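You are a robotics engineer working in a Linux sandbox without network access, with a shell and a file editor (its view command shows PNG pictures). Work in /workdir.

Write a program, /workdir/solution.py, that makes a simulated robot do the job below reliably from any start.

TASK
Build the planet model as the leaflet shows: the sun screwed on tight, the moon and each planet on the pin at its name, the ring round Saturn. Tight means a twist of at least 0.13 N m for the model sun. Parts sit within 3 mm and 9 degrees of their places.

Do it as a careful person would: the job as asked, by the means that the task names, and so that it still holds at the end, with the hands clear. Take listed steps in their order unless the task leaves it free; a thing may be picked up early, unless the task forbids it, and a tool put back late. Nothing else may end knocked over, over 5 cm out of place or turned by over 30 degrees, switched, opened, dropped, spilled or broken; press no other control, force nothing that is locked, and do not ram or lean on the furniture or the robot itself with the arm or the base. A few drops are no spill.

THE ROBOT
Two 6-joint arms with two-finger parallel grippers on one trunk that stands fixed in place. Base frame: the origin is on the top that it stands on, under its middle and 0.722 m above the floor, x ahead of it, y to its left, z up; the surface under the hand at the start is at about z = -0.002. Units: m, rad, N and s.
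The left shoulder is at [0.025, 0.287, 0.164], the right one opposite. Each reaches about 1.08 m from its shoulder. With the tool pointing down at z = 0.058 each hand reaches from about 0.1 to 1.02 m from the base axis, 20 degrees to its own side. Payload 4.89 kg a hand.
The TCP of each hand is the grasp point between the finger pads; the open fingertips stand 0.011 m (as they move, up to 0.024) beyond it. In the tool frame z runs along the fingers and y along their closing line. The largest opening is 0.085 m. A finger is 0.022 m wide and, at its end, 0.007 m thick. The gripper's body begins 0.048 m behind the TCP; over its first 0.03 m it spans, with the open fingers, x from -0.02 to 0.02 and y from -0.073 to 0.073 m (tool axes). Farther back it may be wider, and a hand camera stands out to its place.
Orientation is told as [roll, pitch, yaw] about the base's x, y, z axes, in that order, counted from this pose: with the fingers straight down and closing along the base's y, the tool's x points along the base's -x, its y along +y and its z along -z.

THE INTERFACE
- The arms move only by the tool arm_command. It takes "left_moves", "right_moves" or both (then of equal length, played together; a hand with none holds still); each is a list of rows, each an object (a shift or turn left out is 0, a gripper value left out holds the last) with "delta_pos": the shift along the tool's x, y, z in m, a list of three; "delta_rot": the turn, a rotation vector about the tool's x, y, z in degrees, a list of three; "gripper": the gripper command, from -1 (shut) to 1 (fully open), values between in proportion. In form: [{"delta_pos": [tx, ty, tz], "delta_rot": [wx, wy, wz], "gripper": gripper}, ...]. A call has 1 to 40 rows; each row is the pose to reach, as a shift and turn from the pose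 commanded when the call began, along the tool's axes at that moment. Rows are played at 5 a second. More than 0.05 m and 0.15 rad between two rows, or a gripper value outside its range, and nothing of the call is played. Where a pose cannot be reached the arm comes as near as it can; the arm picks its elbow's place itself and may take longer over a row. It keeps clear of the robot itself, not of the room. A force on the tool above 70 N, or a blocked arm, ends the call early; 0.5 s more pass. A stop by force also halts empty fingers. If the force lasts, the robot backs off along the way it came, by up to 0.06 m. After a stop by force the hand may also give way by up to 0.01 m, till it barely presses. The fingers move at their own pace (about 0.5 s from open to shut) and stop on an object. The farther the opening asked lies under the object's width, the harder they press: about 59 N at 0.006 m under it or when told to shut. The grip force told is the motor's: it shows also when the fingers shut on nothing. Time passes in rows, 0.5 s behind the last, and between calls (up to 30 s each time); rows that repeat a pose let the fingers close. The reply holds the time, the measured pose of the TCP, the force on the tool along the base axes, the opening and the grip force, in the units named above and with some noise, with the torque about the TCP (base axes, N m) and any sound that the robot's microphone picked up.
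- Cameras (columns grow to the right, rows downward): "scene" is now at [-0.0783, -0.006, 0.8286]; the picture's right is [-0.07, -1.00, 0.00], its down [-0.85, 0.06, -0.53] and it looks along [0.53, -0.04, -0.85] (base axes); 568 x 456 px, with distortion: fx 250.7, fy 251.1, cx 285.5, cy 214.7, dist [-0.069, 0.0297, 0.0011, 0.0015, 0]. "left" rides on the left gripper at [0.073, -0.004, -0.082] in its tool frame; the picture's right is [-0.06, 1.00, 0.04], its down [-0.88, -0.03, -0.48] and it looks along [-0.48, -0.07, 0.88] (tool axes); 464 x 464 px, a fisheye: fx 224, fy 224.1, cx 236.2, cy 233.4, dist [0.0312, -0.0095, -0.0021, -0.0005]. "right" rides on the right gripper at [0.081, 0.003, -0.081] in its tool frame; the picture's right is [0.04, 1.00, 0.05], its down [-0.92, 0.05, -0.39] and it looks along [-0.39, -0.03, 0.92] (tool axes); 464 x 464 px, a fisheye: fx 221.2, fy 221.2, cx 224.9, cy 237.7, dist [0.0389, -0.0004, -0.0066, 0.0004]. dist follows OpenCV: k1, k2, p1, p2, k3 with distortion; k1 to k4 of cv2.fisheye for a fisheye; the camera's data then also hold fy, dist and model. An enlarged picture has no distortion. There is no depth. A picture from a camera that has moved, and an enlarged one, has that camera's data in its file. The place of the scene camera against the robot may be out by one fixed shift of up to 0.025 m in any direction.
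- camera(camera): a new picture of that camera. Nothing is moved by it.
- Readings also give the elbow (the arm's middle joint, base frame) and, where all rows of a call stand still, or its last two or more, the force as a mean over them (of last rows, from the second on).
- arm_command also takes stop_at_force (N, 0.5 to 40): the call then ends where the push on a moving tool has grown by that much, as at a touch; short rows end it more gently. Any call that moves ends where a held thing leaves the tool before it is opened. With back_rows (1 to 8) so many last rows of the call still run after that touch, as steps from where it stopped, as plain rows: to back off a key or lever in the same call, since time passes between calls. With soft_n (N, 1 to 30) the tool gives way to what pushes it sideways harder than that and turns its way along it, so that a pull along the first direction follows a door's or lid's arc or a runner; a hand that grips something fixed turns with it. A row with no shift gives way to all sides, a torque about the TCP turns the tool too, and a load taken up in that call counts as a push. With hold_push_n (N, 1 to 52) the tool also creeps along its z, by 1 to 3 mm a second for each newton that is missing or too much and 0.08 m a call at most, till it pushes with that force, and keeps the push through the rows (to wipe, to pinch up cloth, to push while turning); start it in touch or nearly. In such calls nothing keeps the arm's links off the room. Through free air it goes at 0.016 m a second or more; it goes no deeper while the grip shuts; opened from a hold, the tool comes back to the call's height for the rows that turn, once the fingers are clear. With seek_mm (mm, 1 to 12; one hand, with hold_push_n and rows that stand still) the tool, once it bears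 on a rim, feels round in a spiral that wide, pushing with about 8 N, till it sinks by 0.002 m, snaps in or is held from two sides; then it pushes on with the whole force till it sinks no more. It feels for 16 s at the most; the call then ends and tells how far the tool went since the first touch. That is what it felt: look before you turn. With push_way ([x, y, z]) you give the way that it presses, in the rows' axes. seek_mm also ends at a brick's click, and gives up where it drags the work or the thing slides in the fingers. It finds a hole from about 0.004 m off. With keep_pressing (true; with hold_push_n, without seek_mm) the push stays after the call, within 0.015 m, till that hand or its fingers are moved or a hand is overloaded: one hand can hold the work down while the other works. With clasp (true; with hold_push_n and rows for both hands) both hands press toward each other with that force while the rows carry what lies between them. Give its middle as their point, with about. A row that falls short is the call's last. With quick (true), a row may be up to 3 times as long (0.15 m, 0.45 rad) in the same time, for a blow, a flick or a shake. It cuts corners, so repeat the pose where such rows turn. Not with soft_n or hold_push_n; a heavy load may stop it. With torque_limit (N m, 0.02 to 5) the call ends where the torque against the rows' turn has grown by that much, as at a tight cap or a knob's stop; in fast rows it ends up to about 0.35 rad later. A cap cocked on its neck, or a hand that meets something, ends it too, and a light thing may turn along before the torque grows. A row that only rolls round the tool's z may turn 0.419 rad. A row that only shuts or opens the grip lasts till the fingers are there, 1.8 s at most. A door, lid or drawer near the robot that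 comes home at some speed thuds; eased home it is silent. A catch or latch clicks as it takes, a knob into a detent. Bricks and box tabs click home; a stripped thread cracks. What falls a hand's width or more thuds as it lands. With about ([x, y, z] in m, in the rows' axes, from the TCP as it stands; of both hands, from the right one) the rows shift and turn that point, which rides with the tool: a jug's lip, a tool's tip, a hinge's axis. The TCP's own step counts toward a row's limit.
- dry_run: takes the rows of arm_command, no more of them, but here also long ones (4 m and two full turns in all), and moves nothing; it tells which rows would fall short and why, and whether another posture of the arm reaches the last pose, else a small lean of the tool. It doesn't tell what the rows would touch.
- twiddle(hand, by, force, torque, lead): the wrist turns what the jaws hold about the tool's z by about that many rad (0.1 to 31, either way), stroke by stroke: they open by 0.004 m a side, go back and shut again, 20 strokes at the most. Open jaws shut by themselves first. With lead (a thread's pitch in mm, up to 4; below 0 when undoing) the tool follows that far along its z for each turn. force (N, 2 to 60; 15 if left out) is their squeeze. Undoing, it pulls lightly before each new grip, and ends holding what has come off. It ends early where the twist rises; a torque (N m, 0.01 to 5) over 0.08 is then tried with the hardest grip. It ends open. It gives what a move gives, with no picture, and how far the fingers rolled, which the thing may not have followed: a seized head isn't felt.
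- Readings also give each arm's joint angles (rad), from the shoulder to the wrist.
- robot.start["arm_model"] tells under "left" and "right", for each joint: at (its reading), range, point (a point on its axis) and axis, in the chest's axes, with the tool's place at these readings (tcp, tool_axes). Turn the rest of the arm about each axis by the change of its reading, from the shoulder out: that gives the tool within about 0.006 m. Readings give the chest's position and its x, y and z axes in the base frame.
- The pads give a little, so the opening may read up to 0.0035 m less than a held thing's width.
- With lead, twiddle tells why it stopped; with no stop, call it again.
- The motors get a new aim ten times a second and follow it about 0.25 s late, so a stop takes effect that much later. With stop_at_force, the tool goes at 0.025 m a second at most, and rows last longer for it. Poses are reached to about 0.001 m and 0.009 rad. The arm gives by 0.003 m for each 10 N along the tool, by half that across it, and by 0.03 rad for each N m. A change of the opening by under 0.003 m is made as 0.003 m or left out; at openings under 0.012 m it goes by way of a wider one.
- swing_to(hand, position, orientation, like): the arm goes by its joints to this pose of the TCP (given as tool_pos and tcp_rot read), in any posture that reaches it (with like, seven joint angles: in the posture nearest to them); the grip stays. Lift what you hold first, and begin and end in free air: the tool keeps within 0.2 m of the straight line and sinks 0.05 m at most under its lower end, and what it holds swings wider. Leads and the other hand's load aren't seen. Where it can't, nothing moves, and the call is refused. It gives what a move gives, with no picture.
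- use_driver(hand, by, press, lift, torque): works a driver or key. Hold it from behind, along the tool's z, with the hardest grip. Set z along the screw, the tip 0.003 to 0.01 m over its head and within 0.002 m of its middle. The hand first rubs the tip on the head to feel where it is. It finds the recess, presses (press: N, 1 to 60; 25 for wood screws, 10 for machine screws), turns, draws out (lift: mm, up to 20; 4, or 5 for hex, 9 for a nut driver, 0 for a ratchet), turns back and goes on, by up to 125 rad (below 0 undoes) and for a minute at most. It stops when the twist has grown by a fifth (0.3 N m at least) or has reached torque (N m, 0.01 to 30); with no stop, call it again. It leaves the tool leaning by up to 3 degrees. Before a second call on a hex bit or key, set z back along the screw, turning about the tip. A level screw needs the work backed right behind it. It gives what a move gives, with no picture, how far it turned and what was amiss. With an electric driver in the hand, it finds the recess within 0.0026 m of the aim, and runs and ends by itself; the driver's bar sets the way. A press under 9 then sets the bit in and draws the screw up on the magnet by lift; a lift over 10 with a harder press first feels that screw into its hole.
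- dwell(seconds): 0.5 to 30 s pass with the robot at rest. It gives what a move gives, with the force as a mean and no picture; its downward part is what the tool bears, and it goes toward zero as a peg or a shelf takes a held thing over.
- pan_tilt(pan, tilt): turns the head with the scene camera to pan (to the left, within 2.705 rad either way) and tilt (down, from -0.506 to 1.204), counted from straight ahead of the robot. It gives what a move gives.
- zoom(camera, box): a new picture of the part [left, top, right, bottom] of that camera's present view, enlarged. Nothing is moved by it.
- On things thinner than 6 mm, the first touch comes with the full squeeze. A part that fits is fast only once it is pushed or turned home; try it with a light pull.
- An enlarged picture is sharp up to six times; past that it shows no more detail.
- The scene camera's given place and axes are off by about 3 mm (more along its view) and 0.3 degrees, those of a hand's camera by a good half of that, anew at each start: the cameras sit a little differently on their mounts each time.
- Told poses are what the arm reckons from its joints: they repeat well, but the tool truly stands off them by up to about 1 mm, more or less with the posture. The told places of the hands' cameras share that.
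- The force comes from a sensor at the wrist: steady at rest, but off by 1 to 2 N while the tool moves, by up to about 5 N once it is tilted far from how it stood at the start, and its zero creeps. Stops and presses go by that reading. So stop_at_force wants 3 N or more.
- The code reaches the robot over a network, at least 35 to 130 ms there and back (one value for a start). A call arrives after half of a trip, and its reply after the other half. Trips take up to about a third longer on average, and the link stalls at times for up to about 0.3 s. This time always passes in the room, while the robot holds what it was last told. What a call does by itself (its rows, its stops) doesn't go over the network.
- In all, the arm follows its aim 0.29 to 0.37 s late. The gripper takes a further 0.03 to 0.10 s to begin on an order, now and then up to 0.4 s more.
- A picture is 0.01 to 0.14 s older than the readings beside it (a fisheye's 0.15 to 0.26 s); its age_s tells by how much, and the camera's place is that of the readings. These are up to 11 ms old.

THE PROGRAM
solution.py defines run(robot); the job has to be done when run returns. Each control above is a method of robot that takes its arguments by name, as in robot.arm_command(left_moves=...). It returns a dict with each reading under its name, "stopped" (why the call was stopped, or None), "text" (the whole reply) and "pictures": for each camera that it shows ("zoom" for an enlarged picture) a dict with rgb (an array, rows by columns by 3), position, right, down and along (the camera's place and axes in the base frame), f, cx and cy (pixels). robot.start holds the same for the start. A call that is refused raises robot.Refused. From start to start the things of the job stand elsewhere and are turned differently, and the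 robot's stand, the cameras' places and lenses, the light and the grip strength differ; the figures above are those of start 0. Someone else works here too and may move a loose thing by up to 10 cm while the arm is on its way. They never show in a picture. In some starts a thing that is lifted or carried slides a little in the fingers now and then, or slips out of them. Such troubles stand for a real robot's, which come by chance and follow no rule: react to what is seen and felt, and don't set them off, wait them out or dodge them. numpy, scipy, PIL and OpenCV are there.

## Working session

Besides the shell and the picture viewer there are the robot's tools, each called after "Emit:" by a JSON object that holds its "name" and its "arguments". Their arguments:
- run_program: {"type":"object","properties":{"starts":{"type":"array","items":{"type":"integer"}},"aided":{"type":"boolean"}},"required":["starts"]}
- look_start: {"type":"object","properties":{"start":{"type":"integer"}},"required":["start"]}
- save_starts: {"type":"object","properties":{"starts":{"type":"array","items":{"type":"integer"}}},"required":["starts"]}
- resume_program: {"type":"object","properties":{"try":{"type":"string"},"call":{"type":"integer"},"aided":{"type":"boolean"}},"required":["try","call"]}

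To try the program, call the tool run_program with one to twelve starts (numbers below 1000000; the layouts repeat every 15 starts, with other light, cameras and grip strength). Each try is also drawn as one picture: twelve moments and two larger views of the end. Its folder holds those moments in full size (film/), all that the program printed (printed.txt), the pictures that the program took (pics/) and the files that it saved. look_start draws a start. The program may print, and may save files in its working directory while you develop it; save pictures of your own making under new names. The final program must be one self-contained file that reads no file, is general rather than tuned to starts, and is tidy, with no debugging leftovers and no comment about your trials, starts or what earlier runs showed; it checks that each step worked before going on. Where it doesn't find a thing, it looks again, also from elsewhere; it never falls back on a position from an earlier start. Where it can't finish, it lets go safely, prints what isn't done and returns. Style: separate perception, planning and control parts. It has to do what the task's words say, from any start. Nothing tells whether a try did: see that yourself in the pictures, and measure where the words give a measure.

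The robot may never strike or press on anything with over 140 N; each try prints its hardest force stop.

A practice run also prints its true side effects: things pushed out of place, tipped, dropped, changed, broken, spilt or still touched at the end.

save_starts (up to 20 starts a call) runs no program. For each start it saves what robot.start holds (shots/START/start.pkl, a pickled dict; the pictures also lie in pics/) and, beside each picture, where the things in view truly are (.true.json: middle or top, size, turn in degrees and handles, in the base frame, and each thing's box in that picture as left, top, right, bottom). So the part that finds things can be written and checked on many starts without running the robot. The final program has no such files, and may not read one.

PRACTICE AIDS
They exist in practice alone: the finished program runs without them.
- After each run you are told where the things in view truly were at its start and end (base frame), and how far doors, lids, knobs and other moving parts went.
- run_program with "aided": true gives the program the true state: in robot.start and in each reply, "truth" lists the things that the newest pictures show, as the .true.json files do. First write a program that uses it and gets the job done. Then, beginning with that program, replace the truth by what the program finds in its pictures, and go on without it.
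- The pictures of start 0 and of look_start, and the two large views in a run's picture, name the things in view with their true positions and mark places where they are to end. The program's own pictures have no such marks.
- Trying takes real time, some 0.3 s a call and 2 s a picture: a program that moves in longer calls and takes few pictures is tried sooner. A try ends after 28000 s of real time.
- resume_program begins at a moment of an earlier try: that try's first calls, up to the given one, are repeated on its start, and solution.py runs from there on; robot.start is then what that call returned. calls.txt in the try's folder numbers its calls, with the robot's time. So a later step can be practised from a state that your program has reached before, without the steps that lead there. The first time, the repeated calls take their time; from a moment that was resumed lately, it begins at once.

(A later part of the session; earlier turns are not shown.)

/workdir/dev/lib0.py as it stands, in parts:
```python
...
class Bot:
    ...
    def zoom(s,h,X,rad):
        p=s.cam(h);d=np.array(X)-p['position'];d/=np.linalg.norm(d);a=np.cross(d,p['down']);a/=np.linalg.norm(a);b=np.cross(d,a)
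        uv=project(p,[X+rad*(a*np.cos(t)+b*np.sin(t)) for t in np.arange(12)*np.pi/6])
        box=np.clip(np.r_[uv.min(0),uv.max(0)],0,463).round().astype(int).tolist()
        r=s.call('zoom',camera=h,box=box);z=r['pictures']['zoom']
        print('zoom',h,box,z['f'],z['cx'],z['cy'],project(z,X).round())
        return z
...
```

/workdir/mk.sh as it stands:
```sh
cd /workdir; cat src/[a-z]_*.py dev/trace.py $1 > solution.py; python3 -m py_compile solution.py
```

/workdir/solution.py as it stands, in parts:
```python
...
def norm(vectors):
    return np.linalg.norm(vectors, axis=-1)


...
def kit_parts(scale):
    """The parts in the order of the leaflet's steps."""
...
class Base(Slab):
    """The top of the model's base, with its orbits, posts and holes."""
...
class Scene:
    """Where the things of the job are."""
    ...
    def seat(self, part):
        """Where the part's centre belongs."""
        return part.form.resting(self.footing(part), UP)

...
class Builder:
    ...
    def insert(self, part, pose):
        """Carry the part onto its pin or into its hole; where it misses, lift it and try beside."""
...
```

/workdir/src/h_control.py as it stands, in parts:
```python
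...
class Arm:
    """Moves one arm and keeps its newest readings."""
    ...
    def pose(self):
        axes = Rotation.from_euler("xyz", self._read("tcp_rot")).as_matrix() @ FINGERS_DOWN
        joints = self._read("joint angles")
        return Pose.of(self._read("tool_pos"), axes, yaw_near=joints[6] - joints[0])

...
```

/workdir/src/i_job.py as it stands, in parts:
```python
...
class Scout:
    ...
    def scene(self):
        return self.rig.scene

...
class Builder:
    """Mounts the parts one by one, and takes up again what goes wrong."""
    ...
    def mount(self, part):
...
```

View /tmp/t216.png

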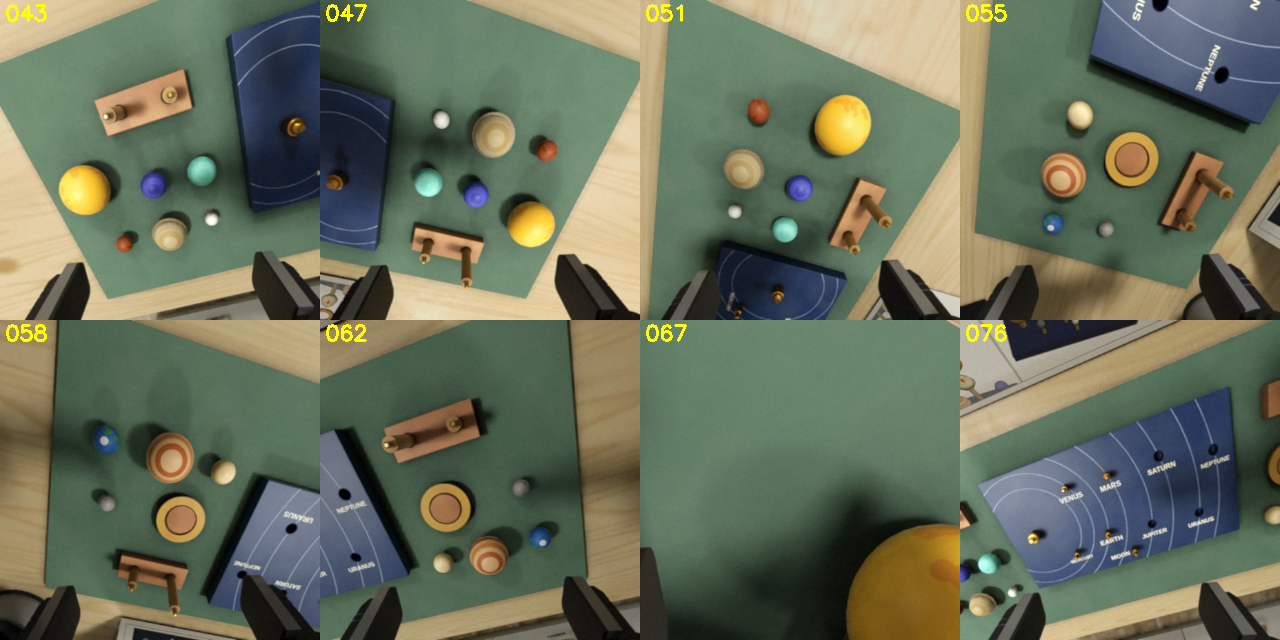

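```bash
cd /workdir && cat > dev/x_sun.py <<'E'


def experiment(st, robot):
    def build(self): self.mount(self.scene.parts[0])
    Builder.build = build
    t = Builder.tighten; fol = Arm.follow
    def tighten(self, slack):
        L = []
        def f(a, poses, **o):
            r = fol(a, poses, **o); L.append((round(a.pose.yaw * 1000), round(100 * (a.twist - slack)))); return r
        Arm.follow = f
        r = t(self, slack); Arm.follow = fol
        print(len(L), [(y - L[0][0], w) for y, w in L[-16:]]); return r
    Builder.tighten = tighten
E
sh mk.sh dev/x_sun.py
```

```text
(no output)
```

Emit:
{"name": "run_program", "arguments": {"starts": [1043,214], "aided": true}}

```text
start 1043: the program ran to its end; ended at 337 s after 164 calls; force stops 0; side effects: none; picture: runs/061_start1043/film.png
truly, at the start (base frame, m): model mercury middle [0.244, 0.147, 0.016], turned 134.0 degrees; model venus middle [0.598, -0.245, 0.019], turned -139.0 degrees; model earth middle [0.634, -0.285, 0.02], turned 59.0 degrees; model moon middle [0.645, -0.203, 0.015], turned 142.0 degrees; model mars middle [0.719, -0.286, 0.018], turned 39.0 degrees; long rod middle [0.55, -0.308, 0.045], turned -76.0 degrees; model jupiter middle [0.326, 0.149, 0.03], turned 132.0 degrees; long rod middle [0.219, 0.059, 0.045], turned 100.0 degrees; model saturn middle [0.68, -0.243, 0.026], turned 132.0 degrees; planet ring middle [0.303, 0.082, 0.011], turned 122.0 degrees; short rod middle [0.251, 0.023, 0.032], turned -131.0 degrees; model uranus middle [0.284, 0.196, 0.022], turned 168.0 degrees; short rod middle [0.582, -0.344, 0.032], turned -51.0 degrees; model neptune middle [0.365, 0.106, 0.022], turned 162.0 degrees; model sun middle [0.639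, -0.349, 0.026], turned -168.0 degrees; leaflet middle [0.266, -0.339, 0.125], turned 136.0 degrees
truly, at the end (base frame, m): model mercury middle [0.244, 0.147, 0.016], turned 134.0 degrees; model venus middle [0.598, -0.245, 0.019], turned -139.0 degrees; model earth middle [0.634, -0.285, 0.02], turned 59.0 degrees; model moon middle [0.645, -0.203, 0.015], turned 142.0 degrees; model mars middle [0.719, -0.286, 0.018], turned 39.0 degrees; long rod middle [0.55, -0.308, 0.045], turned -76.0 degrees; model jupiter middle [0.326, 0.149, 0.03], turned 132.0 degrees; long rod middle [0.219, 0.059, 0.045], turned 100.0 degrees; model saturn middle [0.68, -0.243, 0.026], turned 132.0 degrees; planet ring middle [0.303, 0.082, 0.011], turned 122.0 degrees; short rod middle [0.251, 0.023, 0.032], turned -131.0 degrees; model uranus middle [0.284, 0.196, 0.022], turned 168.0 degrees; short rod middle [0.582, -0.344, 0.032], turned -51.0 degrees; model neptune middle [0.365, 0.106, 0.022], turned 162.0 degrees; model sun middle [0.523, -0.191, 0.063], turned -96.0 degrees; planet model base middle [0.443, -0.103, 0.024], turned 132.0 degrees
48 [(-157, 14), (-162, 13), (-171, 13), (-171, 14), (-176, 14), (-185, 14), (-190, 14), (-195, 14), (-200, 13), (-205, 13), (-211, 13), (-214, 13), (-219, 13), (-223, 22), (-223, 31), (-225, 45)]
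The sun is screwed on with 0.45 N m.
Not mounted: Mercury, Venus, Earth, moon, Mars, the rod of Jupiter, the rod of Saturn, the rod of Uranus, the rod of Neptune, Jupiter, Saturn, Uranus, Neptune, the ring.

start 214: the program ran to its end; ended at 331 s after 167 calls; force stops 0; side effects: none; picture: runs/061_start214/film.png
truly, at the start (base frame, m): model mercury middle [0.153, 0.155, 0.019], turned 113.0 degrees; model venus middle [0.588, -0.228, 0.022], turned -21.0 degrees; model earth middle [0.278, 0.129, 0.023], turned -158.0 degrees; model moon middle [0.589, -0.146, 0.018], turned 32.0 degrees; model mars middle [0.673, -0.219, 0.021], turned 168.0 degrees; long rod middle [0.508, -0.26, 0.048], turned -61.0 degrees; model jupiter middle [0.234, 0.167, 0.032], turned 139.0 degrees; long rod middle [0.544, -0.292, 0.048], turned -132.0 degrees; model saturn middle [0.629, -0.181, 0.028], turned 139.0 degrees; planet ring middle [0.219, 0.098, 0.014], turned 126.0 degrees; short rod middle [0.138, 0.065, 0.035], turned -149.0 degrees; model uranus middle [0.187, 0.209, 0.025], turned 160.0 degrees; short rod middle [0.174, 0.034, 0.035], turned 15.0 degrees; model neptune middle [0.548, -0.193, 0.025], turned 178.0 degrees; model sun middle [0.629, -0.318, 0.029], turned -95.0 degrees; planet model base middle [0.379, -0.07, 0.027], turned 139.0 degrees
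truly, at the end (base frame, m): model mercury middle [0.153, 0.155, 0.019], turned 113.0 degrees; model venus middle [0.588, -0.228, 0.022], turned -21.0 degrees; model earth middle [0.278, 0.129, 0.023], turned -158.0 degrees; long rod middle [0.508, -0.26, 0.048], turned -61.0 degrees; model jupiter middle [0.234, 0.167, 0.032], turned 139.0 degrees; long rod middle [0.544, -0.292, 0.048], turned -132.0 degrees; planet ring middle [0.219, 0.098, 0.014], turned 126.0 degrees; short rod middle [0.138, 0.065, 0.035], turned -149.0 degrees; model uranus middle [0.187, 0.209, 0.025], turned 160.0 degrees; short rod middle [0.174, 0.034, 0.035], turned 15.0 degrees; model sun middle [0.468, -0.148, 0.066], turned 96.0 degrees; planet model base middle [0.38, -0.07, 0.027], turned 139.0 degrees; green work board middle [0.395, -0.052, 0.008], turned 139.0 degrees; leaflet middle [0.277, -0.299, 0.128], turned 136.0 degrees; grey work board middle [0.395, -0.052, -0.185], turned 139.0 degrees; wind vane middle [0.661, -0.2, -0.178], turned -146.0 degrees
61 [(-223, 15), (-227, 15), (-232, 14), (-236, 15), (-244, 15), (-248, 15), (-253, 15), (-256, 14), (-262, 15), (-269, 15), (-274, 15), (-278, 15), (-281, 15), (-290, 15), (-293, 22), (-293, 34)]
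The sun is screwed on with 0.34 N m.
Not mounted: Mercury, Venus, Earth, moon, Mars, the rod of Jupiter, the rod of Saturn, the rod of Uranus, the rod of Neptune, Jupiter, Saturn, Uranus, Neptune, the ring.
```

```bash
cd /workdir && cat src/[a-z]_*.py > solution.py && cmp solution.py dev/solution_v060.py && md5sum solution.py
```

```text
be6560134118f1c8214526b49679eb53  solution.py
```

Emit:
{"name": "run_program", "arguments": {"starts": [218,219,220,221,222,223,224,225,226,227,228,229]}}

```text
start 218: the program ran to its end; ended at 1141 s after 528 calls; force stops 0; side effects: none; picture: runs/062_start218/film.png
truly, at the start (base frame, m): model mercury middle [0.244, 0.147, 0.016], turned 134.0 degrees; model venus middle [0.598, -0.245, 0.019], turned -139.0 degrees; model earth middle [0.634, -0.285, 0.02], turned 59.0 degrees; model moon middle [0.645, -0.203, 0.015], turned 142.0 degrees; model mars middle [0.719, -0.285, 0.018], turned 39.0 degrees; long rod middle [0.55, -0.308, 0.045], turned -76.0 degrees; model jupiter middle [0.326, 0.15, 0.03], turned 132.0 degrees; long rod middle [0.219, 0.059, 0.045], turned 100.0 degrees; model saturn middle [0.68, -0.242, 0.026], turned 132.0 degrees; planet ring middle [0.303, 0.082, 0.011], turned 122.0 degrees; short rod middle [0.251, 0.023, 0.032], turned -131.0 degrees; model uranus middle [0.284, 0.196, 0.022], turned 168.0 degrees; short rod middle [0.583, -0.344, 0.032], turned -51.0 degrees; model neptune middle [0.365, 0.106, 0.022], turned 162.0 degrees; model sun middle [0.639, -0.349, 0.026], turned -168.0 degrees; leaflet middle [0.266, -0.339, 0.125], turned 136.0 degrees
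truly, at the end (base frame, m): model mercury middle [0.526, -0.128, 0.046], turned 89.0 degrees; model venus middle [0.445, -0.173, 0.049], turned -117.0 degrees; model earth middle [0.48, -0.099, 0.05], turned 84.0 degrees; model moon middle [0.489, -0.054, 0.045], turned 98.0 degrees; model mars middle [0.41, -0.13, 0.048], turned 38.0 degrees; long rod middle [0.446, -0.047, 0.047], turned -61.0 degrees; model jupiter middle [0.446, -0.047, 0.1], turned 132.0 degrees; long rod middle [0.365, -0.081, 0.047], turned 105.0 degrees; model saturn middle [0.365, -0.081, 0.096], turned 136.0 degrees; planet ring middle [0.365, -0.081, 0.096], turned 127.0 degrees; short rod middle [0.332, -0.023, 0.034], turned -138.0 degrees; model uranus middle [0.406, 0.005, 0.067], turned 168.0 degrees; short rod middle [0.405, 0.005, 0.034], turned -52.0 degrees; model neptune middle [0.332, -0.022, 0.066], turned 132.0 degrees; model sun middle [0.524, -0.192, 0.063], turned -103.0 degrees; planet model base middle [0.445, -0.104, 0.024], turned 132.0 degrees
The sun is screwed on with 0.45 N m.
The planet model is built.

start 219: the program ran to its end; ended at 874 s after 509 calls; force stops 0; side effects: none; picture: runs/062_start219/film.png
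truly, at the start (base frame, m): model mercury middle [0.623, -0.172, 0.022], turned -16.0 degrees; model earth middle [0.331, 0.115, 0.026], turned -145.0 degrees; model moon middle [0.21, 0.148, 0.021], turned 144.0 degrees; model mars middle [0.617, -0.253, 0.024], turned 1.0 degrees; long rod middle [0.537, -0.281, 0.05], turned 148.0 degrees; model jupiter middle [0.29, 0.155, 0.035], turned 135.0 degrees; long rod middle [0.224, 0.027, 0.05], turned -54.0 degrees; model saturn middle [0.661, -0.209, 0.031], turned 135.0 degrees; planet ring middle [0.27, 0.088, 0.017], turned 129.0 degrees; short rod middle [0.19, 0.06, 0.037], turned 124.0 degrees; model uranus middle [0.246, 0.199, 0.028], turned 29.0 degrees; short rod middle [0.57, -0.314, 0.037], turned -64.0 degrees; model neptune middle [0.58, -0.217, 0.028], turned 5.0 degrees; model sun middle [0.646, -0.34, 0.032], turned 27.0 degrees; leaflet middle [0.2, -0.256, 0.131], turned 139.0 degrees; planet model base middle [0.42, -0.086, 0.03], turned 135.0 degrees
truly, at the end (base frame, m): model mercury middle [0.501, -0.107, 0.052], turned -24.0 degrees; model venus middle [0.424, -0.155, 0.055], turned -24.0 degrees; model earth middle [0.455, -0.08, 0.056], turned 170.0 degrees; model moon middle [0.46, -0.035, 0.05], turned 145.0 degrees; model mars middle [0.388, -0.115, 0.053], turned -1.0 degrees; long rod middle [0.418, -0.031, 0.052], turned 170.0 degrees; model jupiter middle [0.418, -0.031, 0.105], turned 136.0 degrees; long rod middle [0.341, -0.068, 0.052], turned -54.0 degrees; model saturn middle [0.341, -0.068, 0.101], turned 136.0 degrees; planet ring middle [0.341, -0.069, 0.1], turned 130.0 degrees; short rod middle [0.305, -0.014, 0.039], turned 123.0 degrees; model uranus middle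 [0.376, 0.018, 0.072], turned 22.0 degrees; short rod middle [0.375, 0.018, 0.039], turned -64.0 degrees; model neptune middle [0.306, -0.014, 0.071], turned 5.0 degrees; model sun middle [0.504, -0.169, 0.068], turned -164.0 degrees; planet model base middle [0.421, -0.087, 0.03], turned 135.0 degrees
The sun is screwed on with 0.47 N m.
The planet model is built.

start 220: the program ran to its end; ended at 910 s after 517 calls; force stops 0; side effects: none; picture: runs/062_start220/film.png
truly, at the start (base frame, m): model mercury middle [0.142, 0.175, 0.023], turned -157.0 degrees; model venus middle [0.585, -0.21, 0.027], turned 15.0 degrees; model earth middle [0.269, 0.149, 0.028], turned -159.0 degrees; model moon middle [0.586, -0.127, 0.022], turned 134.0 degrees; model mars middle [0.67, -0.2, 0.025], turned 85.0 degrees; long rod middle [0.504, -0.243, 0.052], turned 41.0 degrees; model jupiter middle [0.225, 0.188, 0.037], turned 139.0 degrees; long rod middle [0.541, -0.275, 0.052], turned 68.0 degrees; model saturn middle [0.626, -0.162, 0.033], turned 139.0 degrees; planet ring middle [0.209, 0.119, 0.018], turned 148.0 degrees; short rod middle [0.165, 0.052, 0.039], turned 31.0 degrees; model uranus middle [0.177, 0.23, 0.029], turned 1.0 degrees; short rod middle [0.128, 0.084, 0.039], turned 60.0 degrees; model neptune middle [0.544, -0.174, 0.029], turned 36.0 degrees; model sun middle [0.594, -0.297, 0.033], turned 3.0 degrees; planet model base middle [0.373, -0.051, 0.031], turned 139.0 degrees
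truly, at the end (base frame, m): model mercury middle [0.457, -0.067, 0.054], turned -172.0 degrees; model venus middle [0.381, -0.121, 0.057], turned 45.0 degrees; model earth middle [0.408, -0.044, 0.058], turned 156.0 degrees; model moon middle [0.411, 0.003, 0.052], turned 97.0 degrees; model mars middle [0.342, -0.083, 0.055], turned 85.0 degrees; long rod middle [0.368, 0.005, 0.054], turned 40.0 degrees; model jupiter middle [0.368, 0.005, 0.108], turned 140.0 degrees; long rod middle [0.291, -0.038, 0.054], turned 68.0 degrees; model saturn middle [0.29, -0.038, 0.104], turned 139.0 degrees; planet ring middle [0.291, -0.039, 0.104], turned 148.0 degrees; short rod middle [0.321, 0.053, 0.041], turned 31.0 degrees; model uranus middle [0.321, 0.053, 0.074], turned 1.0 degrees; short rod middle [0.251, 0.016, 0.041], turned 60.0 degrees; model neptune middle [0.251, 0.016, 0.074], turned 35.0 degrees; model sun middle [0.464, -0.131, 0.07], turned -152.0 degrees; planet model base middle [0.374, -0.052, 0.031], turned 139.0 degrees
The sun is screwed on with 0.47 N m.
The planet model is built.

start 221: the program ran to its end; ended at 892 s after 497 calls; force stops 0; side effects: none; picture: runs/062_start221/film.png
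truly, at the start (base frame, m): model mercury middle [0.256, 0.133, 0.017], turned -8.0 degrees; model venus middle [0.712, -0.282, 0.02], turned -67.0 degrees; model earth middle [0.373, 0.095, 0.021], turned -13.0 degrees; model moon middle [0.641, -0.202, 0.015], turned -179.0 degrees; model mars middle [0.63, -0.281, 0.018], turned -129.0 degrees; long rod middle [0.55, -0.303, 0.044], turned 35.0 degrees; model jupiter middle [0.675, -0.24, 0.03], turned -86.0 degrees; long rod middle [0.232, 0.049, 0.044], turned -39.0 degrees; model saturn middle [0.335, 0.136, 0.026], turned -115.0 degrees; planet ring middle [0.314, 0.071, 0.012], turned -33.0 degrees; short rod middle [0.581, -0.338, 0.032], turned 118.0 degrees; model uranus middle [0.295, 0.181, 0.023], turned 110.0 degrees; short rod middle [0.263, 0.015, 0.032], turned 133.0 degrees; model neptune middle [0.596, -0.243, 0.022], turned 45.0 degrees; model sun middle [0.64, -0.349, 0.026], turned -17.0 degrees; leaflet middle [0.225, -0.286, 0.127], turned 119.0 degrees
truly, at the end (base frame, m): model mercury middle [0.526, -0.131, 0.046], turned -47.0 degrees; model venus middle [0.448, -0.174, 0.049], turned -88.0 degrees; model earth middle [0.483, -0.103, 0.05], turned -65.0 degrees; model moon middle [0.491, -0.06, 0.044], turned 151.0 degrees; model mars middle [0.416, -0.133, 0.047], turned -121.0 degrees; long rod middle [0.372, -0.084, 0.046], turned 34.0 degrees; model jupiter middle [0.45, -0.053, 0.097], turned -86.0 degrees; long rod middle [0.45, -0.053, 0.046], turned -18.0 degrees; model saturn middle [0.372, -0.084, 0.093], turned -114.0 degrees; planet ring middle [0.373, -0.085, 0.093], turned -33.0 degrees; short rod middle [0.411, -0.002, 0.034], turned 119.0 degrees; model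 uranus middle [0.411, -0.002, 0.065], turned 147.0 degrees; short rod middle [0.341, -0.029, 0.034], turned 133.0 degrees; model neptune middle [0.341, -0.029, 0.065], turned 45.0 degrees; model sun middle [0.525, -0.192, 0.062], turned 164.0 degrees; planet model base middle [0.449, -0.108, 0.024], turned 132.0 degrees
The sun is screwed on with 0.47 N m.
The planet model is built.

start 222: the program ran to its end; ended at 874 s after 491 calls; force stops 0; side effects: none; picture: runs/062_start222/film.png
truly, at the start (base frame, m): model mercury middle [0.255, 0.111, 0.016], turned 15.0 degrees; model venus middle [0.69, -0.361, 0.019], turned -27.0 degrees; model earth middle [0.299, 0.156, 0.02], turned -119.0 degrees; model moon middle [0.623, -0.272, 0.014], turned -83.0 degrees; model mars middle [0.604, -0.352, 0.017], turned 151.0 degrees; long rod middle [0.222, 0.026, 0.044], turned 36.0 degrees; model jupiter middle [0.337, 0.106, 0.029], turned 127.0 degrees; long rod middle [0.251, -0.013, 0.044], turned -47.0 degrees; model saturn middle [0.655, -0.315, 0.025], turned 127.0 degrees; planet ring middle [0.308, 0.041, 0.01], turned -63.0 degrees; short rod middle [0.519, -0.368, 0.031], turned 108.0 degrees; model uranus middle [0.572, -0.31, 0.022], turned -62.0 degrees; short rod middle [0.548, -0.407, 0.031], turned -167.0 degrees; model neptune middle [0.372, 0.06, 0.021], turned 137.0 degrees; model sun middle [0.605, -0.434, 0.025], turned -17.0 degrees; leaflet middle [0.214, -0.299, 0.125], turned 123.0 degrees
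truly, at the end (base frame, m): model mercury middle [0.512, -0.189, 0.046], turned 82.0 degrees; model venus middle [0.427, -0.227, 0.049], turned -34.0 degrees; model earth middle [0.469, -0.157, 0.05], turned -119.0 degrees; model moon middle [0.481, -0.112, 0.044], turned -106.0 degrees; model mars middle [0.397, -0.181, 0.047], turned 143.0 degrees; long rod middle [0.357, -0.127, 0.046], turned 36.0 degrees; model jupiter middle [0.439, -0.102, 0.1], turned 127.0 degrees; long rod middle [0.44, -0.101, 0.046], turned -32.0 degrees; model saturn middle [0.357, -0.128, 0.095], turned 127.0 degrees; planet ring middle [0.356, -0.128, 0.095], turned -64.0 degrees; short rod middle [0.329, -0.067, 0.033], turned 108.0 degrees; model uranus middle [0.404, -0.046, 0.066], turned -69.0 degrees; short rod middle [0.404, -0.046, 0.033], turned -166.0 degrees; model neptune middle [0.329, -0.067, 0.066], turned 99.0 degrees; model sun middle [0.505, -0.253, 0.062], turned 123.0 degrees; planet model base middle [0.434, -0.158, 0.023], turned 127.0 degrees
The sun is screwed on with 0.59 N m.
The planet model is built.

start 223: the program ran to its end; ended at 872 s after 492 calls; force stops 0; side effects: none; picture: runs/062_start223/film.png
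truly, at the start (base frame, m): model mercury middle [0.189, 0.176, 0.017], turned -118.0 degrees; model venus middle [0.318, 0.151, 0.021], turned 175.0 degrees; model earth middle [0.645, -0.212, 0.022], turned 0.0 degrees; model moon middle [0.645, -0.127, 0.016], turned -87.0 degrees; model mars middle [0.733, -0.201, 0.019], turned 112.0 degrees; long rod middle [0.563, -0.247, 0.047], turned -53.0 degrees; model jupiter middle [0.273, 0.19, 0.031], turned -34.0 degrees; long rod middle [0.213, 0.05, 0.047], turned 0.0 degrees; model saturn middle [0.687, -0.162, 0.027], turned 140.0 degrees; planet ring middle [0.258, 0.117, 0.012], turned 130.0 degrees; short rod middle [0.175, 0.083, 0.033], turned -172.0 degrees; model uranus middle [0.603, -0.176, 0.023], turned -133.0 degrees; short rod middle [0.601, -0.279, 0.033], turned 73.0 degrees; model neptune middle [0.223, 0.232, 0.023], turned -101.0 degrees; model sun middle [0.672, -0.267, 0.027], turned -142.0 degrees; leaflet middle [0.222, -0.27, 0.126], turned 132.0 degrees
truly, at the end (base frame, m): model mercury middle [0.514, -0.068, 0.048], turned -156.0 degrees; model venus middle [0.437, -0.124, 0.051], turned 175.0 degrees; model earth middle [0.463, -0.044, 0.052], turned 15.0 degrees; model moon middle [0.466, 0.004, 0.047], turned -124.0 degrees; model mars middle [0.396, -0.085, 0.05], turned 112.0 degrees; long rod middle [0.421, 0.005, 0.049], turned -53.0 degrees; model jupiter middle [0.421, 0.005, 0.104], turned -34.0 degrees; long rod middle [0.343, -0.04, 0.049], turned 1.0 degrees; model saturn middle [0.343, -0.04, 0.099], turned 139.0 degrees; planet ring middle [0.343, -0.04, 0.099], turned 130.0 degrees; short rod middle [0.302, 0.015, 0.035], turned -172.0 degrees; model uranus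 middle [0.373, 0.053, 0.069], turned -132.0 degrees; short rod middle [0.373, 0.053, 0.035], turned 73.0 degrees; model neptune middle [0.303, 0.015, 0.069], turned -101.0 degrees; model sun middle [0.521, -0.133, 0.065], turned -142.0 degrees; planet model base middle [0.428, -0.054, 0.025], turned 140.0 degrees
The sun is screwed on with 0.49 N m.
The planet model is built.

start 224: the program ran to its end; ended at 937 s after 505 calls; force stops 0; side effects: none; picture: runs/062_start224/film.png
truly, at the start (base frame, m): model mercury middle [0.629, -0.222, 0.014], turned 8.0 degrees; model venus middle [0.272, 0.178, 0.017], turned -116.0 degrees; model earth middle [0.617, -0.303, 0.018], turned -110.0 degrees; model moon middle [0.232, 0.129, 0.012], turned -40.0 degrees; model mars middle [0.703, -0.305, 0.015], turned -47.0 degrees; long rod middle [0.534, -0.326, 0.042], turned -72.0 degrees; model jupiter middle [0.314, 0.132, 0.027], turned 132.0 degrees; long rod middle [0.238, 0.006, 0.042], turned -166.0 degrees; model saturn middle [0.664, -0.261, 0.023], turned 172.0 degrees; planet ring middle [0.289, 0.065, 0.008], turned 133.0 degrees; short rod middle [0.206, 0.042, 0.029], turned 33.0 degrees; model uranus middle [0.582, -0.264, 0.02], turned 178.0 degrees; short rod middle [0.566, -0.362, 0.029], turned -176.0 degrees; model neptune middle [0.352, 0.088, 0.019], turned -71.0 degrees; model sun middle [0.635, -0.351, 0.023], turned 165.0 degrees; leaflet middle [0.233, -0.313, 0.123], turned 123.0 degrees
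truly, at the end (base frame, m): model mercury middle [0.511, -0.149, 0.044], turned -37.0 degrees; model venus middle [0.43, -0.192, 0.047], turned -100.0 degrees; model earth middle [0.465, -0.119, 0.048], turned -94.0 degrees; model moon middle [0.474, -0.074, 0.042], turned -84.0 degrees; model mars middle [0.396, -0.149, 0.045], turned -46.0 degrees; long rod middle [0.351, -0.098, 0.044], turned -74.0 degrees; model jupiter middle [0.432, -0.067, 0.098], turned 132.0 degrees; long rod middle [0.432, -0.066, 0.044], turned -152.0 degrees; model saturn middle [0.351, -0.099, 0.093], turned 168.0 degrees; planet ring middle [0.351, -0.099, 0.093], turned 129.0 degrees; short rod middle [0.392, -0.014, 0.031], turned 31.0 degrees; model uranus middle [0.393, -0.014, 0.064], turned 172.0 degrees; short rod middle [0.319, -0.041, 0.031], turned -175.0 degrees; model neptune middle [0.319, -0.04, 0.064], turned -101.0 degrees; model sun middle [0.509, -0.212, 0.06], turned 154.0 degrees; planet model base middle [0.431, -0.124, 0.022], turned 131.0 degrees
The sun is screwed on with 0.58 N m.
The planet model is built.

start 225: the program ran to its end; ended at 904 s after 517 calls; force stops 0; side effects: none; picture: runs/062_start225/film.png
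truly, at the start (base frame, m): model mercury middle [0.608, -0.243, 0.021], turned 45.0 degrees; model venus middle [0.351, 0.07, 0.024], turned -82.0 degrees; model earth middle [0.593, -0.322, 0.025], turned 155.0 degrees; model moon middle [0.235, 0.115, 0.019], turned 24.0 degrees; model mars middle [0.676, -0.327, 0.022], turned -71.0 degrees; long rod middle [0.511, -0.341, 0.049], turned 27.0 degrees; model jupiter middle [0.315, 0.114, 0.034], turned 70.0 degrees; long rod middle [0.207, 0.031, 0.049], turned -94.0 degrees; model saturn middle [0.641, -0.283, 0.03], turned 129.0 degrees; planet ring middle [0.288, 0.049, 0.016], turned -65.0 degrees; short rod middle [0.541, -0.377, 0.036], turned 153.0 degrees; model uranus middle [0.56, -0.282, 0.027], turned -149.0 degrees; short rod middle [0.237, -0.006, 0.036], turned 173.0 degrees; model neptune middle [0.277, 0.161, 0.026], turned -135.0 degrees; model sun middle [0.636, -0.386, 0.03], turned -135.0 degrees; planet model base middle [0.418, -0.137, 0.028], turned 129.0 degrees
truly, at the end (base frame, m): model mercury middle [0.495, -0.166, 0.05], turned 29.0 degrees; model venus middle [0.414, -0.205, 0.053], turned -82.0 degrees; model earth middle [0.452, -0.136, 0.054], turned 156.0 degrees; model moon middle [0.463, -0.092, 0.048], turned 15.0 degrees; model mars middle [0.383, -0.162, 0.052], turned -71.0 degrees; long rod middle [0.422, -0.083, 0.05], turned 51.0 degrees; model jupiter middle [0.422, -0.083, 0.102], turned 70.0 degrees; long rod middle [0.342, -0.111, 0.05], turned -94.0 degrees; model saturn middle [0.342, -0.111, 0.098], turned 130.0 degrees; planet ring middle [0.342, -0.111, 0.098], turned -65.0 degrees; short rod middle [0.385, -0.03, 0.038], turned 153.0 degrees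; model uranus middle [0.385, -0.03, 0.07], turned -165.0 degrees; short rod middle [0.313, -0.053, 0.038], turned 174.0 degrees; model neptune middle [0.313, -0.054, 0.069], turned -135.0 degrees; model sun middle [0.491, -0.228, 0.066], turned -57.0 degrees; planet model base middle [0.418, -0.139, 0.028], turned 129.0 degrees
The sun is screwed on with 0.54 N m.
The planet model is built.

start 226: the program ran to its end; ended at 940 s after 506 calls; force stops 0; side effects: none; picture: runs/062_start226/film.png
truly, at the start (base frame, m): model mercury middle [0.23, 0.123, 0.014], turned 36.0 degrees; model venus middle [0.629, -0.311, 0.017], turned 70.0 degrees; model earth middle [0.354, 0.083, 0.018], turned 11.0 degrees; model moon middle [0.64, -0.228, 0.013], turned 151.0 degrees; model mars middle [0.716, -0.311, 0.016], turned -155.0 degrees; long rod middle [0.206, 0.034, 0.043], turned 139.0 degrees; model jupiter middle [0.314, 0.126, 0.028], turned 136.0 degrees; long rod middle [0.239, -0.002, 0.043], turned 108.0 degrees; model saturn middle [0.676, -0.268, 0.024], turned -99.0 degrees; planet ring middle [0.291, 0.056, 0.009], turned -61.0 degrees; short rod middle [0.545, -0.335, 0.03], turned 112.0 degrees; model uranus middle [0.593, -0.271, 0.02], turned -33.0 degrees; short rod middle [0.578, -0.371, 0.03], turned -91.0 degrees; model neptune middle [0.271, 0.173, 0.02], turned 41.0 degrees; model sun middle [0.661, -0.381, 0.024], turned 56.0 degrees; leaflet middle [0.286, -0.385, 0.123], turned 133.0 degrees
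truly, at the end (base frame, m): model mercury middle [0.519, -0.154, 0.045], turned -11.0 degrees; model venus middle [0.436, -0.201, 0.048], turned 93.0 degrees; model earth middle [0.472, -0.125, 0.049], turned -26.0 degrees; model moon middle [0.48, -0.079, 0.043], turned 138.0 degrees; model mars middle [0.402, -0.158, 0.046], turned -155.0 degrees; long rod middle [0.355, -0.107, 0.045], turned 139.0 degrees; model jupiter middle [0.436, -0.073, 0.099], turned 138.0 degrees; long rod middle [0.437, -0.073, 0.045], turned 108.0 degrees; model saturn middle [0.355, -0.108, 0.095], turned -99.0 degrees; planet ring middle [0.355, -0.107, 0.095], turned -61.0 degrees; short rod middle [0.395, -0.02, 0.032], turned 112.0 degrees; model uranus middle [0.395, -0.02, 0.066], turned -32.0 degrees; short rod middle [0.322, -0.049, 0.032], turned -91.0 degrees; model neptune middle [0.322, -0.049, 0.065], turned 41.0 degrees; model sun middle [0.517, -0.219, 0.062], turned -121.0 degrees; planet model base middle [0.437, -0.131, 0.022], turned 132.0 degrees
The sun is screwed on with 0.48 N m.
The planet model is built.

start 227: the program ran to its end; ended at 879 s after 485 calls; force stops 0; side effects: none; picture: runs/062_start227/film.png
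truly, at the start (base frame, m): model mercury middle [0.301, 0.116, 0.019], turned -8.0 degrees; model venus middle [0.67, -0.346, 0.023], turned -161.0 degrees; model earth middle [0.422, 0.067, 0.024], turned -95.0 degrees; model moon middle [0.686, -0.264, 0.018], turned 165.0 degrees; model mars middle [0.757, -0.352, 0.021], turned 60.0 degrees; long rod middle [0.584, -0.364, 0.049], turned -36.0 degrees; model jupiter middle [0.385, 0.114, 0.033], turned 96.0 degrees; long rod middle [0.301, -0.01, 0.049], turned -88.0 degrees; model saturn middle [0.72, -0.306, 0.029], turned 129.0 degrees; planet ring middle [0.358, 0.047, 0.014], turned 136.0 degrees; short rod middle [0.27, 0.028, 0.035], turned 141.0 degrees; model uranus middle [0.636, -0.304, 0.026], turned 44.0 degrees; short rod middle [0.615, -0.403, 0.035], turned -167.0 degrees; model neptune middle [0.345, 0.164, 0.025], turned -91.0 degrees; model sun middle [0.664, -0.427, 0.029], turned 74.0 degrees; leaflet middle [0.272, -0.337, 0.128], turned 138.0 degrees
truly, at the end (base frame, m): model mercury middle [0.57, -0.182, 0.05], turned -8.0 degrees; model venus middle [0.484, -0.222, 0.053], turned -162.0 degrees; model earth middle [0.525, -0.149, 0.054], turned -141.0 degrees; model moon middle [0.537, -0.104, 0.048], turned 154.0 degrees; model mars middle [0.452, -0.176, 0.052], turned 59.0 degrees; long rod middle [0.494, -0.094, 0.051], turned -37.0 degrees; model jupiter middle [0.493, -0.094, 0.105], turned 96.0 degrees; long rod middle [0.41, -0.122, 0.05], turned -89.0 degrees; model saturn middle [0.41, -0.123, 0.101], turned 129.0 degrees; planet ring middle [0.41, -0.123, 0.1], turned 136.0 degrees; short rod middle [0.381, -0.062, 0.037], turned 141.0 degrees; model uranus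 middle [0.456, -0.038, 0.071], turned 44.0 degrees; short rod middle [0.456, -0.038, 0.037], turned -168.0 degrees; model neptune middle [0.381, -0.061, 0.07], turned -91.0 degrees; model sun middle [0.564, -0.246, 0.067], turned 104.0 degrees; planet model base middle [0.49, -0.152, 0.027], turned 128.0 degrees
The sun is screwed on with 0.51 N m.
The planet model is built.

start 228: the program ran to its end; ended at 857 s after 490 calls; force stops 0; side effects: none; picture: runs/062_start228/film.png
truly, at the start (base frame, m): model mercury middle [0.207, 0.142, 0.019], turned -22.0 degrees; model venus middle [0.642, -0.237, 0.022], turned -49.0 degrees; model earth middle [0.331, 0.117, 0.023], turned -101.0 degrees; model moon middle [0.643, -0.155, 0.017], turned 5.0 degrees; model mars middle [0.726, -0.227, 0.02], turned -52.0 degrees; long rod middle [0.192, 0.053, 0.047], turned -133.0 degrees; model jupiter middle [0.683, -0.19, 0.032], turned -129.0 degrees; long rod middle [0.229, 0.021, 0.047], turned -131.0 degrees; model saturn middle [0.288, 0.155, 0.028], turned 60.0 degrees; planet ring middle [0.272, 0.085, 0.013], turned 134.0 degrees; short rod middle [0.562, -0.269, 0.034], turned 163.0 degrees; model uranus middle [0.241, 0.196, 0.024], turned -172.0 degrees; short rod middle [0.599, -0.301, 0.034], turned -85.0 degrees; model neptune middle [0.602, -0.202, 0.024], turned -119.0 degrees; model sun middle [0.682, -0.316, 0.028], turned -111.0 degrees; leaflet middle [0.18, -0.216, 0.128], turned 137.0 degrees
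truly, at the end (base frame, m): model mercury middle [0.517, -0.096, 0.048], turned -8.0 degrees; model venus middle [0.442, -0.15, 0.051], turned -18.0 degrees; model earth middle [0.468, -0.072, 0.052], turned -154.0 degrees; model moon middle [0.472, -0.027, 0.047], turned -16.0 degrees; model mars middle [0.404, -0.112, 0.05], turned -51.0 degrees; long rod middle [0.353, -0.068, 0.049], turned -133.0 degrees; model jupiter middle [0.429, -0.024, 0.102], turned -129.0 degrees; long rod middle [0.429, -0.025, 0.049], turned -124.0 degrees; model saturn middle [0.353, -0.068, 0.098], turned 60.0 degrees; planet ring middle [0.353, -0.067, 0.097], turned 119.0 degrees; short rod middle [0.314, -0.014, 0.036], turned 164.0 degrees; model uranus middle [0.383, 0.021, 0.069], turned -173.0 degrees; short rod middle [0.382, 0.022, 0.036], turned -86.0 degrees; model neptune middle [0.315, -0.014, 0.068], turned -119.0 degrees; model sun middle [0.523, -0.159, 0.065], turned -46.0 degrees; planet model base middle [0.435, -0.082, 0.026], turned 139.0 degrees
The sun is screwed on with 0.66 N m.
The planet model is built.

start 229: the program ran to its end; ended at 860 s after 497 calls; force stops 0; side effects: none; picture: runs/062_start229/film.png
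truly, at the start (base frame, m): model mercury middle [0.153, 0.155, 0.019], turned 113.0 degrees; model venus middle [0.588, -0.228, 0.022], turned -21.0 degrees; model earth middle [0.278, 0.129, 0.023], turned -158.0 degrees; model moon middle [0.59, -0.146, 0.018], turned 32.0 degrees; model mars middle [0.673, -0.219, 0.021], turned 168.0 degrees; long rod middle [0.508, -0.26, 0.048], turned -61.0 degrees; model jupiter middle [0.234, 0.167, 0.032], turned 139.0 degrees; long rod middle [0.544, -0.292, 0.048], turned -132.0 degrees; model saturn middle [0.629, -0.181, 0.028], turned 139.0 degrees; planet ring middle [0.218, 0.097, 0.014], turned 126.0 degrees; short rod middle [0.138, 0.065, 0.035], turned -149.0 degrees; model uranus middle [0.187, 0.209, 0.025], turned 160.0 degrees; short rod middle [0.174, 0.034, 0.035], turned 15.0 degrees; model neptune middle [0.548, -0.193, 0.025], turned 178.0 degrees; model sun middle [0.629, -0.318, 0.029], turned -95.0 degrees; leaflet middle [0.245, -0.295, 0.128], turned 134.0 degrees
truly, at the end (base frame, m): model mercury middle [0.463, -0.086, 0.049], turned 75.0 degrees; model venus middle [0.388, -0.139, 0.052], turned 3.0 degrees; model earth middle [0.415, -0.062, 0.053], turned -158.0 degrees; model moon middle [0.418, -0.016, 0.047], turned -15.0 degrees; model mars middle [0.349, -0.101, 0.051], turned 168.0 degrees; long rod middle [0.374, -0.014, 0.05], turned -64.0 degrees; model jupiter middle [0.375, -0.014, 0.103], turned 141.0 degrees; long rod middle [0.298, -0.057, 0.049], turned -128.0 degrees; model saturn middle [0.298, -0.057, 0.099], turned 143.0 degrees; planet ring middle [0.298, -0.057, 0.098], turned 131.0 degrees; short rod middle [0.259, -0.003, 0.036], turned -148.0 degrees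; model uranus middle [0.328, 0.033, 0.069], turned 173.0 degrees; short rod middle [0.328, 0.033, 0.036], turned 13.0 degrees; model neptune middle [0.26, -0.003, 0.069], turned 178.0 degrees; model sun middle [0.469, -0.149, 0.066], turned 96.0 degrees; planet model base middle [0.381, -0.071, 0.027], turned 138.0 degrees
The sun is screwed on with 0.37 N m.
The planet model is built.
```

```bash
cd /workdir && cat > /tmp/m.py <<'E'
import numpy as np,glob,cv2,sys
sys.dont_write_bytecode=True
sys.path.insert(0,'/workdir'); import solution as S
# true end middles in mm: Mercury Venus Earth moon Mars Jupiter Saturn ring Uranus Neptune sun base, base yaw
T={218:"526 -128 46 445 -173 49 480 -99 50 489 -54 45 410 -130 48 446 -47 100 365 -81 96 365 -81 96 406 5 67 332 -22 66 524 -192 63 445 -104 24 132",
219:"501 -107 52 424 -155 55 455 -80 56 460 -35 50 388 -115 53 418 -31 105 341 -68 101 341 -69 100 376 18 72 306 -14 71 504 -169 68 421 -87 30 135",
220:"457 -67 54 381 -121 57 408 -44 58 411 3 52 342 -83 55 368 5 108 290 -38 104 291 -39 104 321 53 74 251 16 74 464 -131 70 374 -52 31 139",
221:"526 -131 46 448 -174 49 483 -103 50 491 -60 44 416 -133 47 450 -53 97 372 -84 93 373 -85 93 411 -2 65 341 -29 65 525 -192 62 449 -108 24 132",
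222:"512 -189 46 427 -227 49 469 -157 50 481 -112 44 397 -181 47 439 -102 100 357 -128 95 356 -128 95 404 -46 66 329 -67 66 505 -253 62 434 -158 23 127",
223:"514 -68 48 437 -124 51 463 -44 52 466 4 47 396 -85 50 421 5 104 343 -40 99 343 -40 99 373 53 69 303 15 69 521 -133 65 428 -54 25 140",
224:"511 -149 44 430 -192 47 465 -119 48 474 -74 42 396 -149 45 432 -67 98 351 -99 93 351 -99 93 393 -14 64 319 -40 64 509 -212 60 431 -124 22 131",
225:"495 -166 50 414 -205 53 452 -136 54 463 -92 48 383 -162 52 422 -83 102 342 -111 98 342 -111 98 385 -30 70 313 -54 69 491 -228 66 418 -139 28 129",
226:"519 -154 45 436 -201 48 472 -125 49 480 -79 43 402 -158 46 436 -73 99 355 -108 95 355 -107 95 395 -20 66 322 -49 65 517 -219 62 437 -131 22 132",
227:"570 -182 50 484 -222 53 525 -149 54 537 -104 48 452 -176 52 493 -94 105 410 -123 101 410 -123 100 456 -38 71 381 -61 70 564 -246 67 490 -152 27 128",
228:"517 -96 48 442 -150 51 468 -72 52 472 -27 47 404 -112 50 429 -24 102 353 -68 98 353 -67 97 383 21 69 315 -14 68 523 -159 65 435 -82 26 139",
229:"463 -86 49 388 -139 52 415 -62 53 418 -16 47 349 -101 51 375 -14 103 298 -57 99 298 -57 98 328 33 69 260 -3 69 469 -149 66 381 -71 27 138"}
N="Mercury,Venus,Earth,moon,Mars,Jupiter,Saturn,the ring,Uranus,Neptune,sun".split(',')
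from scipy.optimize import least_squares
for k,s in T.items():
    v=np.array(s.split(),float); P=v[:33].reshape(-1,3); c=v[33:36]; yaw=v[36]
    def res(x):
        b=S.Base((c+[0,0,x[2]])*1e-3,np.radians(yaw+x[0]),x[1]*S.BASE_SIZE); sc=S.Scene(b,None,S.kit_parts(x[1])); d={p.name:sc.seat(p)*1e3 for p in sc.parts}
        return (P-np.array([d[n] for n in N])).ravel()
    r=least_squares(res,[0,1,-3.4],bounds=([-.5,.9,-4],[.5,1.1,-2.8])); e=np.linalg.norm(r.fun.reshape(-1,3),axis=1)
    print(k,'scale %.3f'%r.x[1],'worst %.1f mm'%e.max(),N[e.argmax()])
ims=[]
for k in T:
    im=cv2.resize(cv2.imread(sorted(glob.glob(f'/workdir/runs/062_start{k}/pics/*zoom.png'))[-1]),(380,380),interpolation=cv2.INTER_AREA); cv2.putText(im,str(k),(5,22),0,0.7,(0,255,255),2); ims.append(im)
cv2.imwrite('/tmp/ends062.png',np.vstack([np.hstack(ims[i:i+4]) for i in (0,4,8)]))
E
python3 /tmp/m.py; md5sum solution.py runs/062_start229/solution.py
```

```text
218 scale 0.970 worst 1.5 mm sun
219 scale 0.953 worst 1.2 mm moon
220 scale 0.980 worst 1.5 mm Mercury
221 scale 0.933 worst 2.3 mm sun
222 scale 0.970 worst 1.7 mm Jupiter
223 scale 1.001 worst 1.5 mm moon
224 scale 0.968 worst 1.7 mm Mars
225 scale 0.944 worst 1.8 mm Mars
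226 scale 0.985 worst 2.7 mm sun
227 scale 0.989 worst 2.4 mm sun
228 scale 0.964 worst 2.1 mm sun
229 scale 0.968 worst 1.9 mm sun
be6560134118f1c8214526b49679eb53  solution.py
be6560134118f1c8214526b49679eb53  runs/062_start229/solution.py
```

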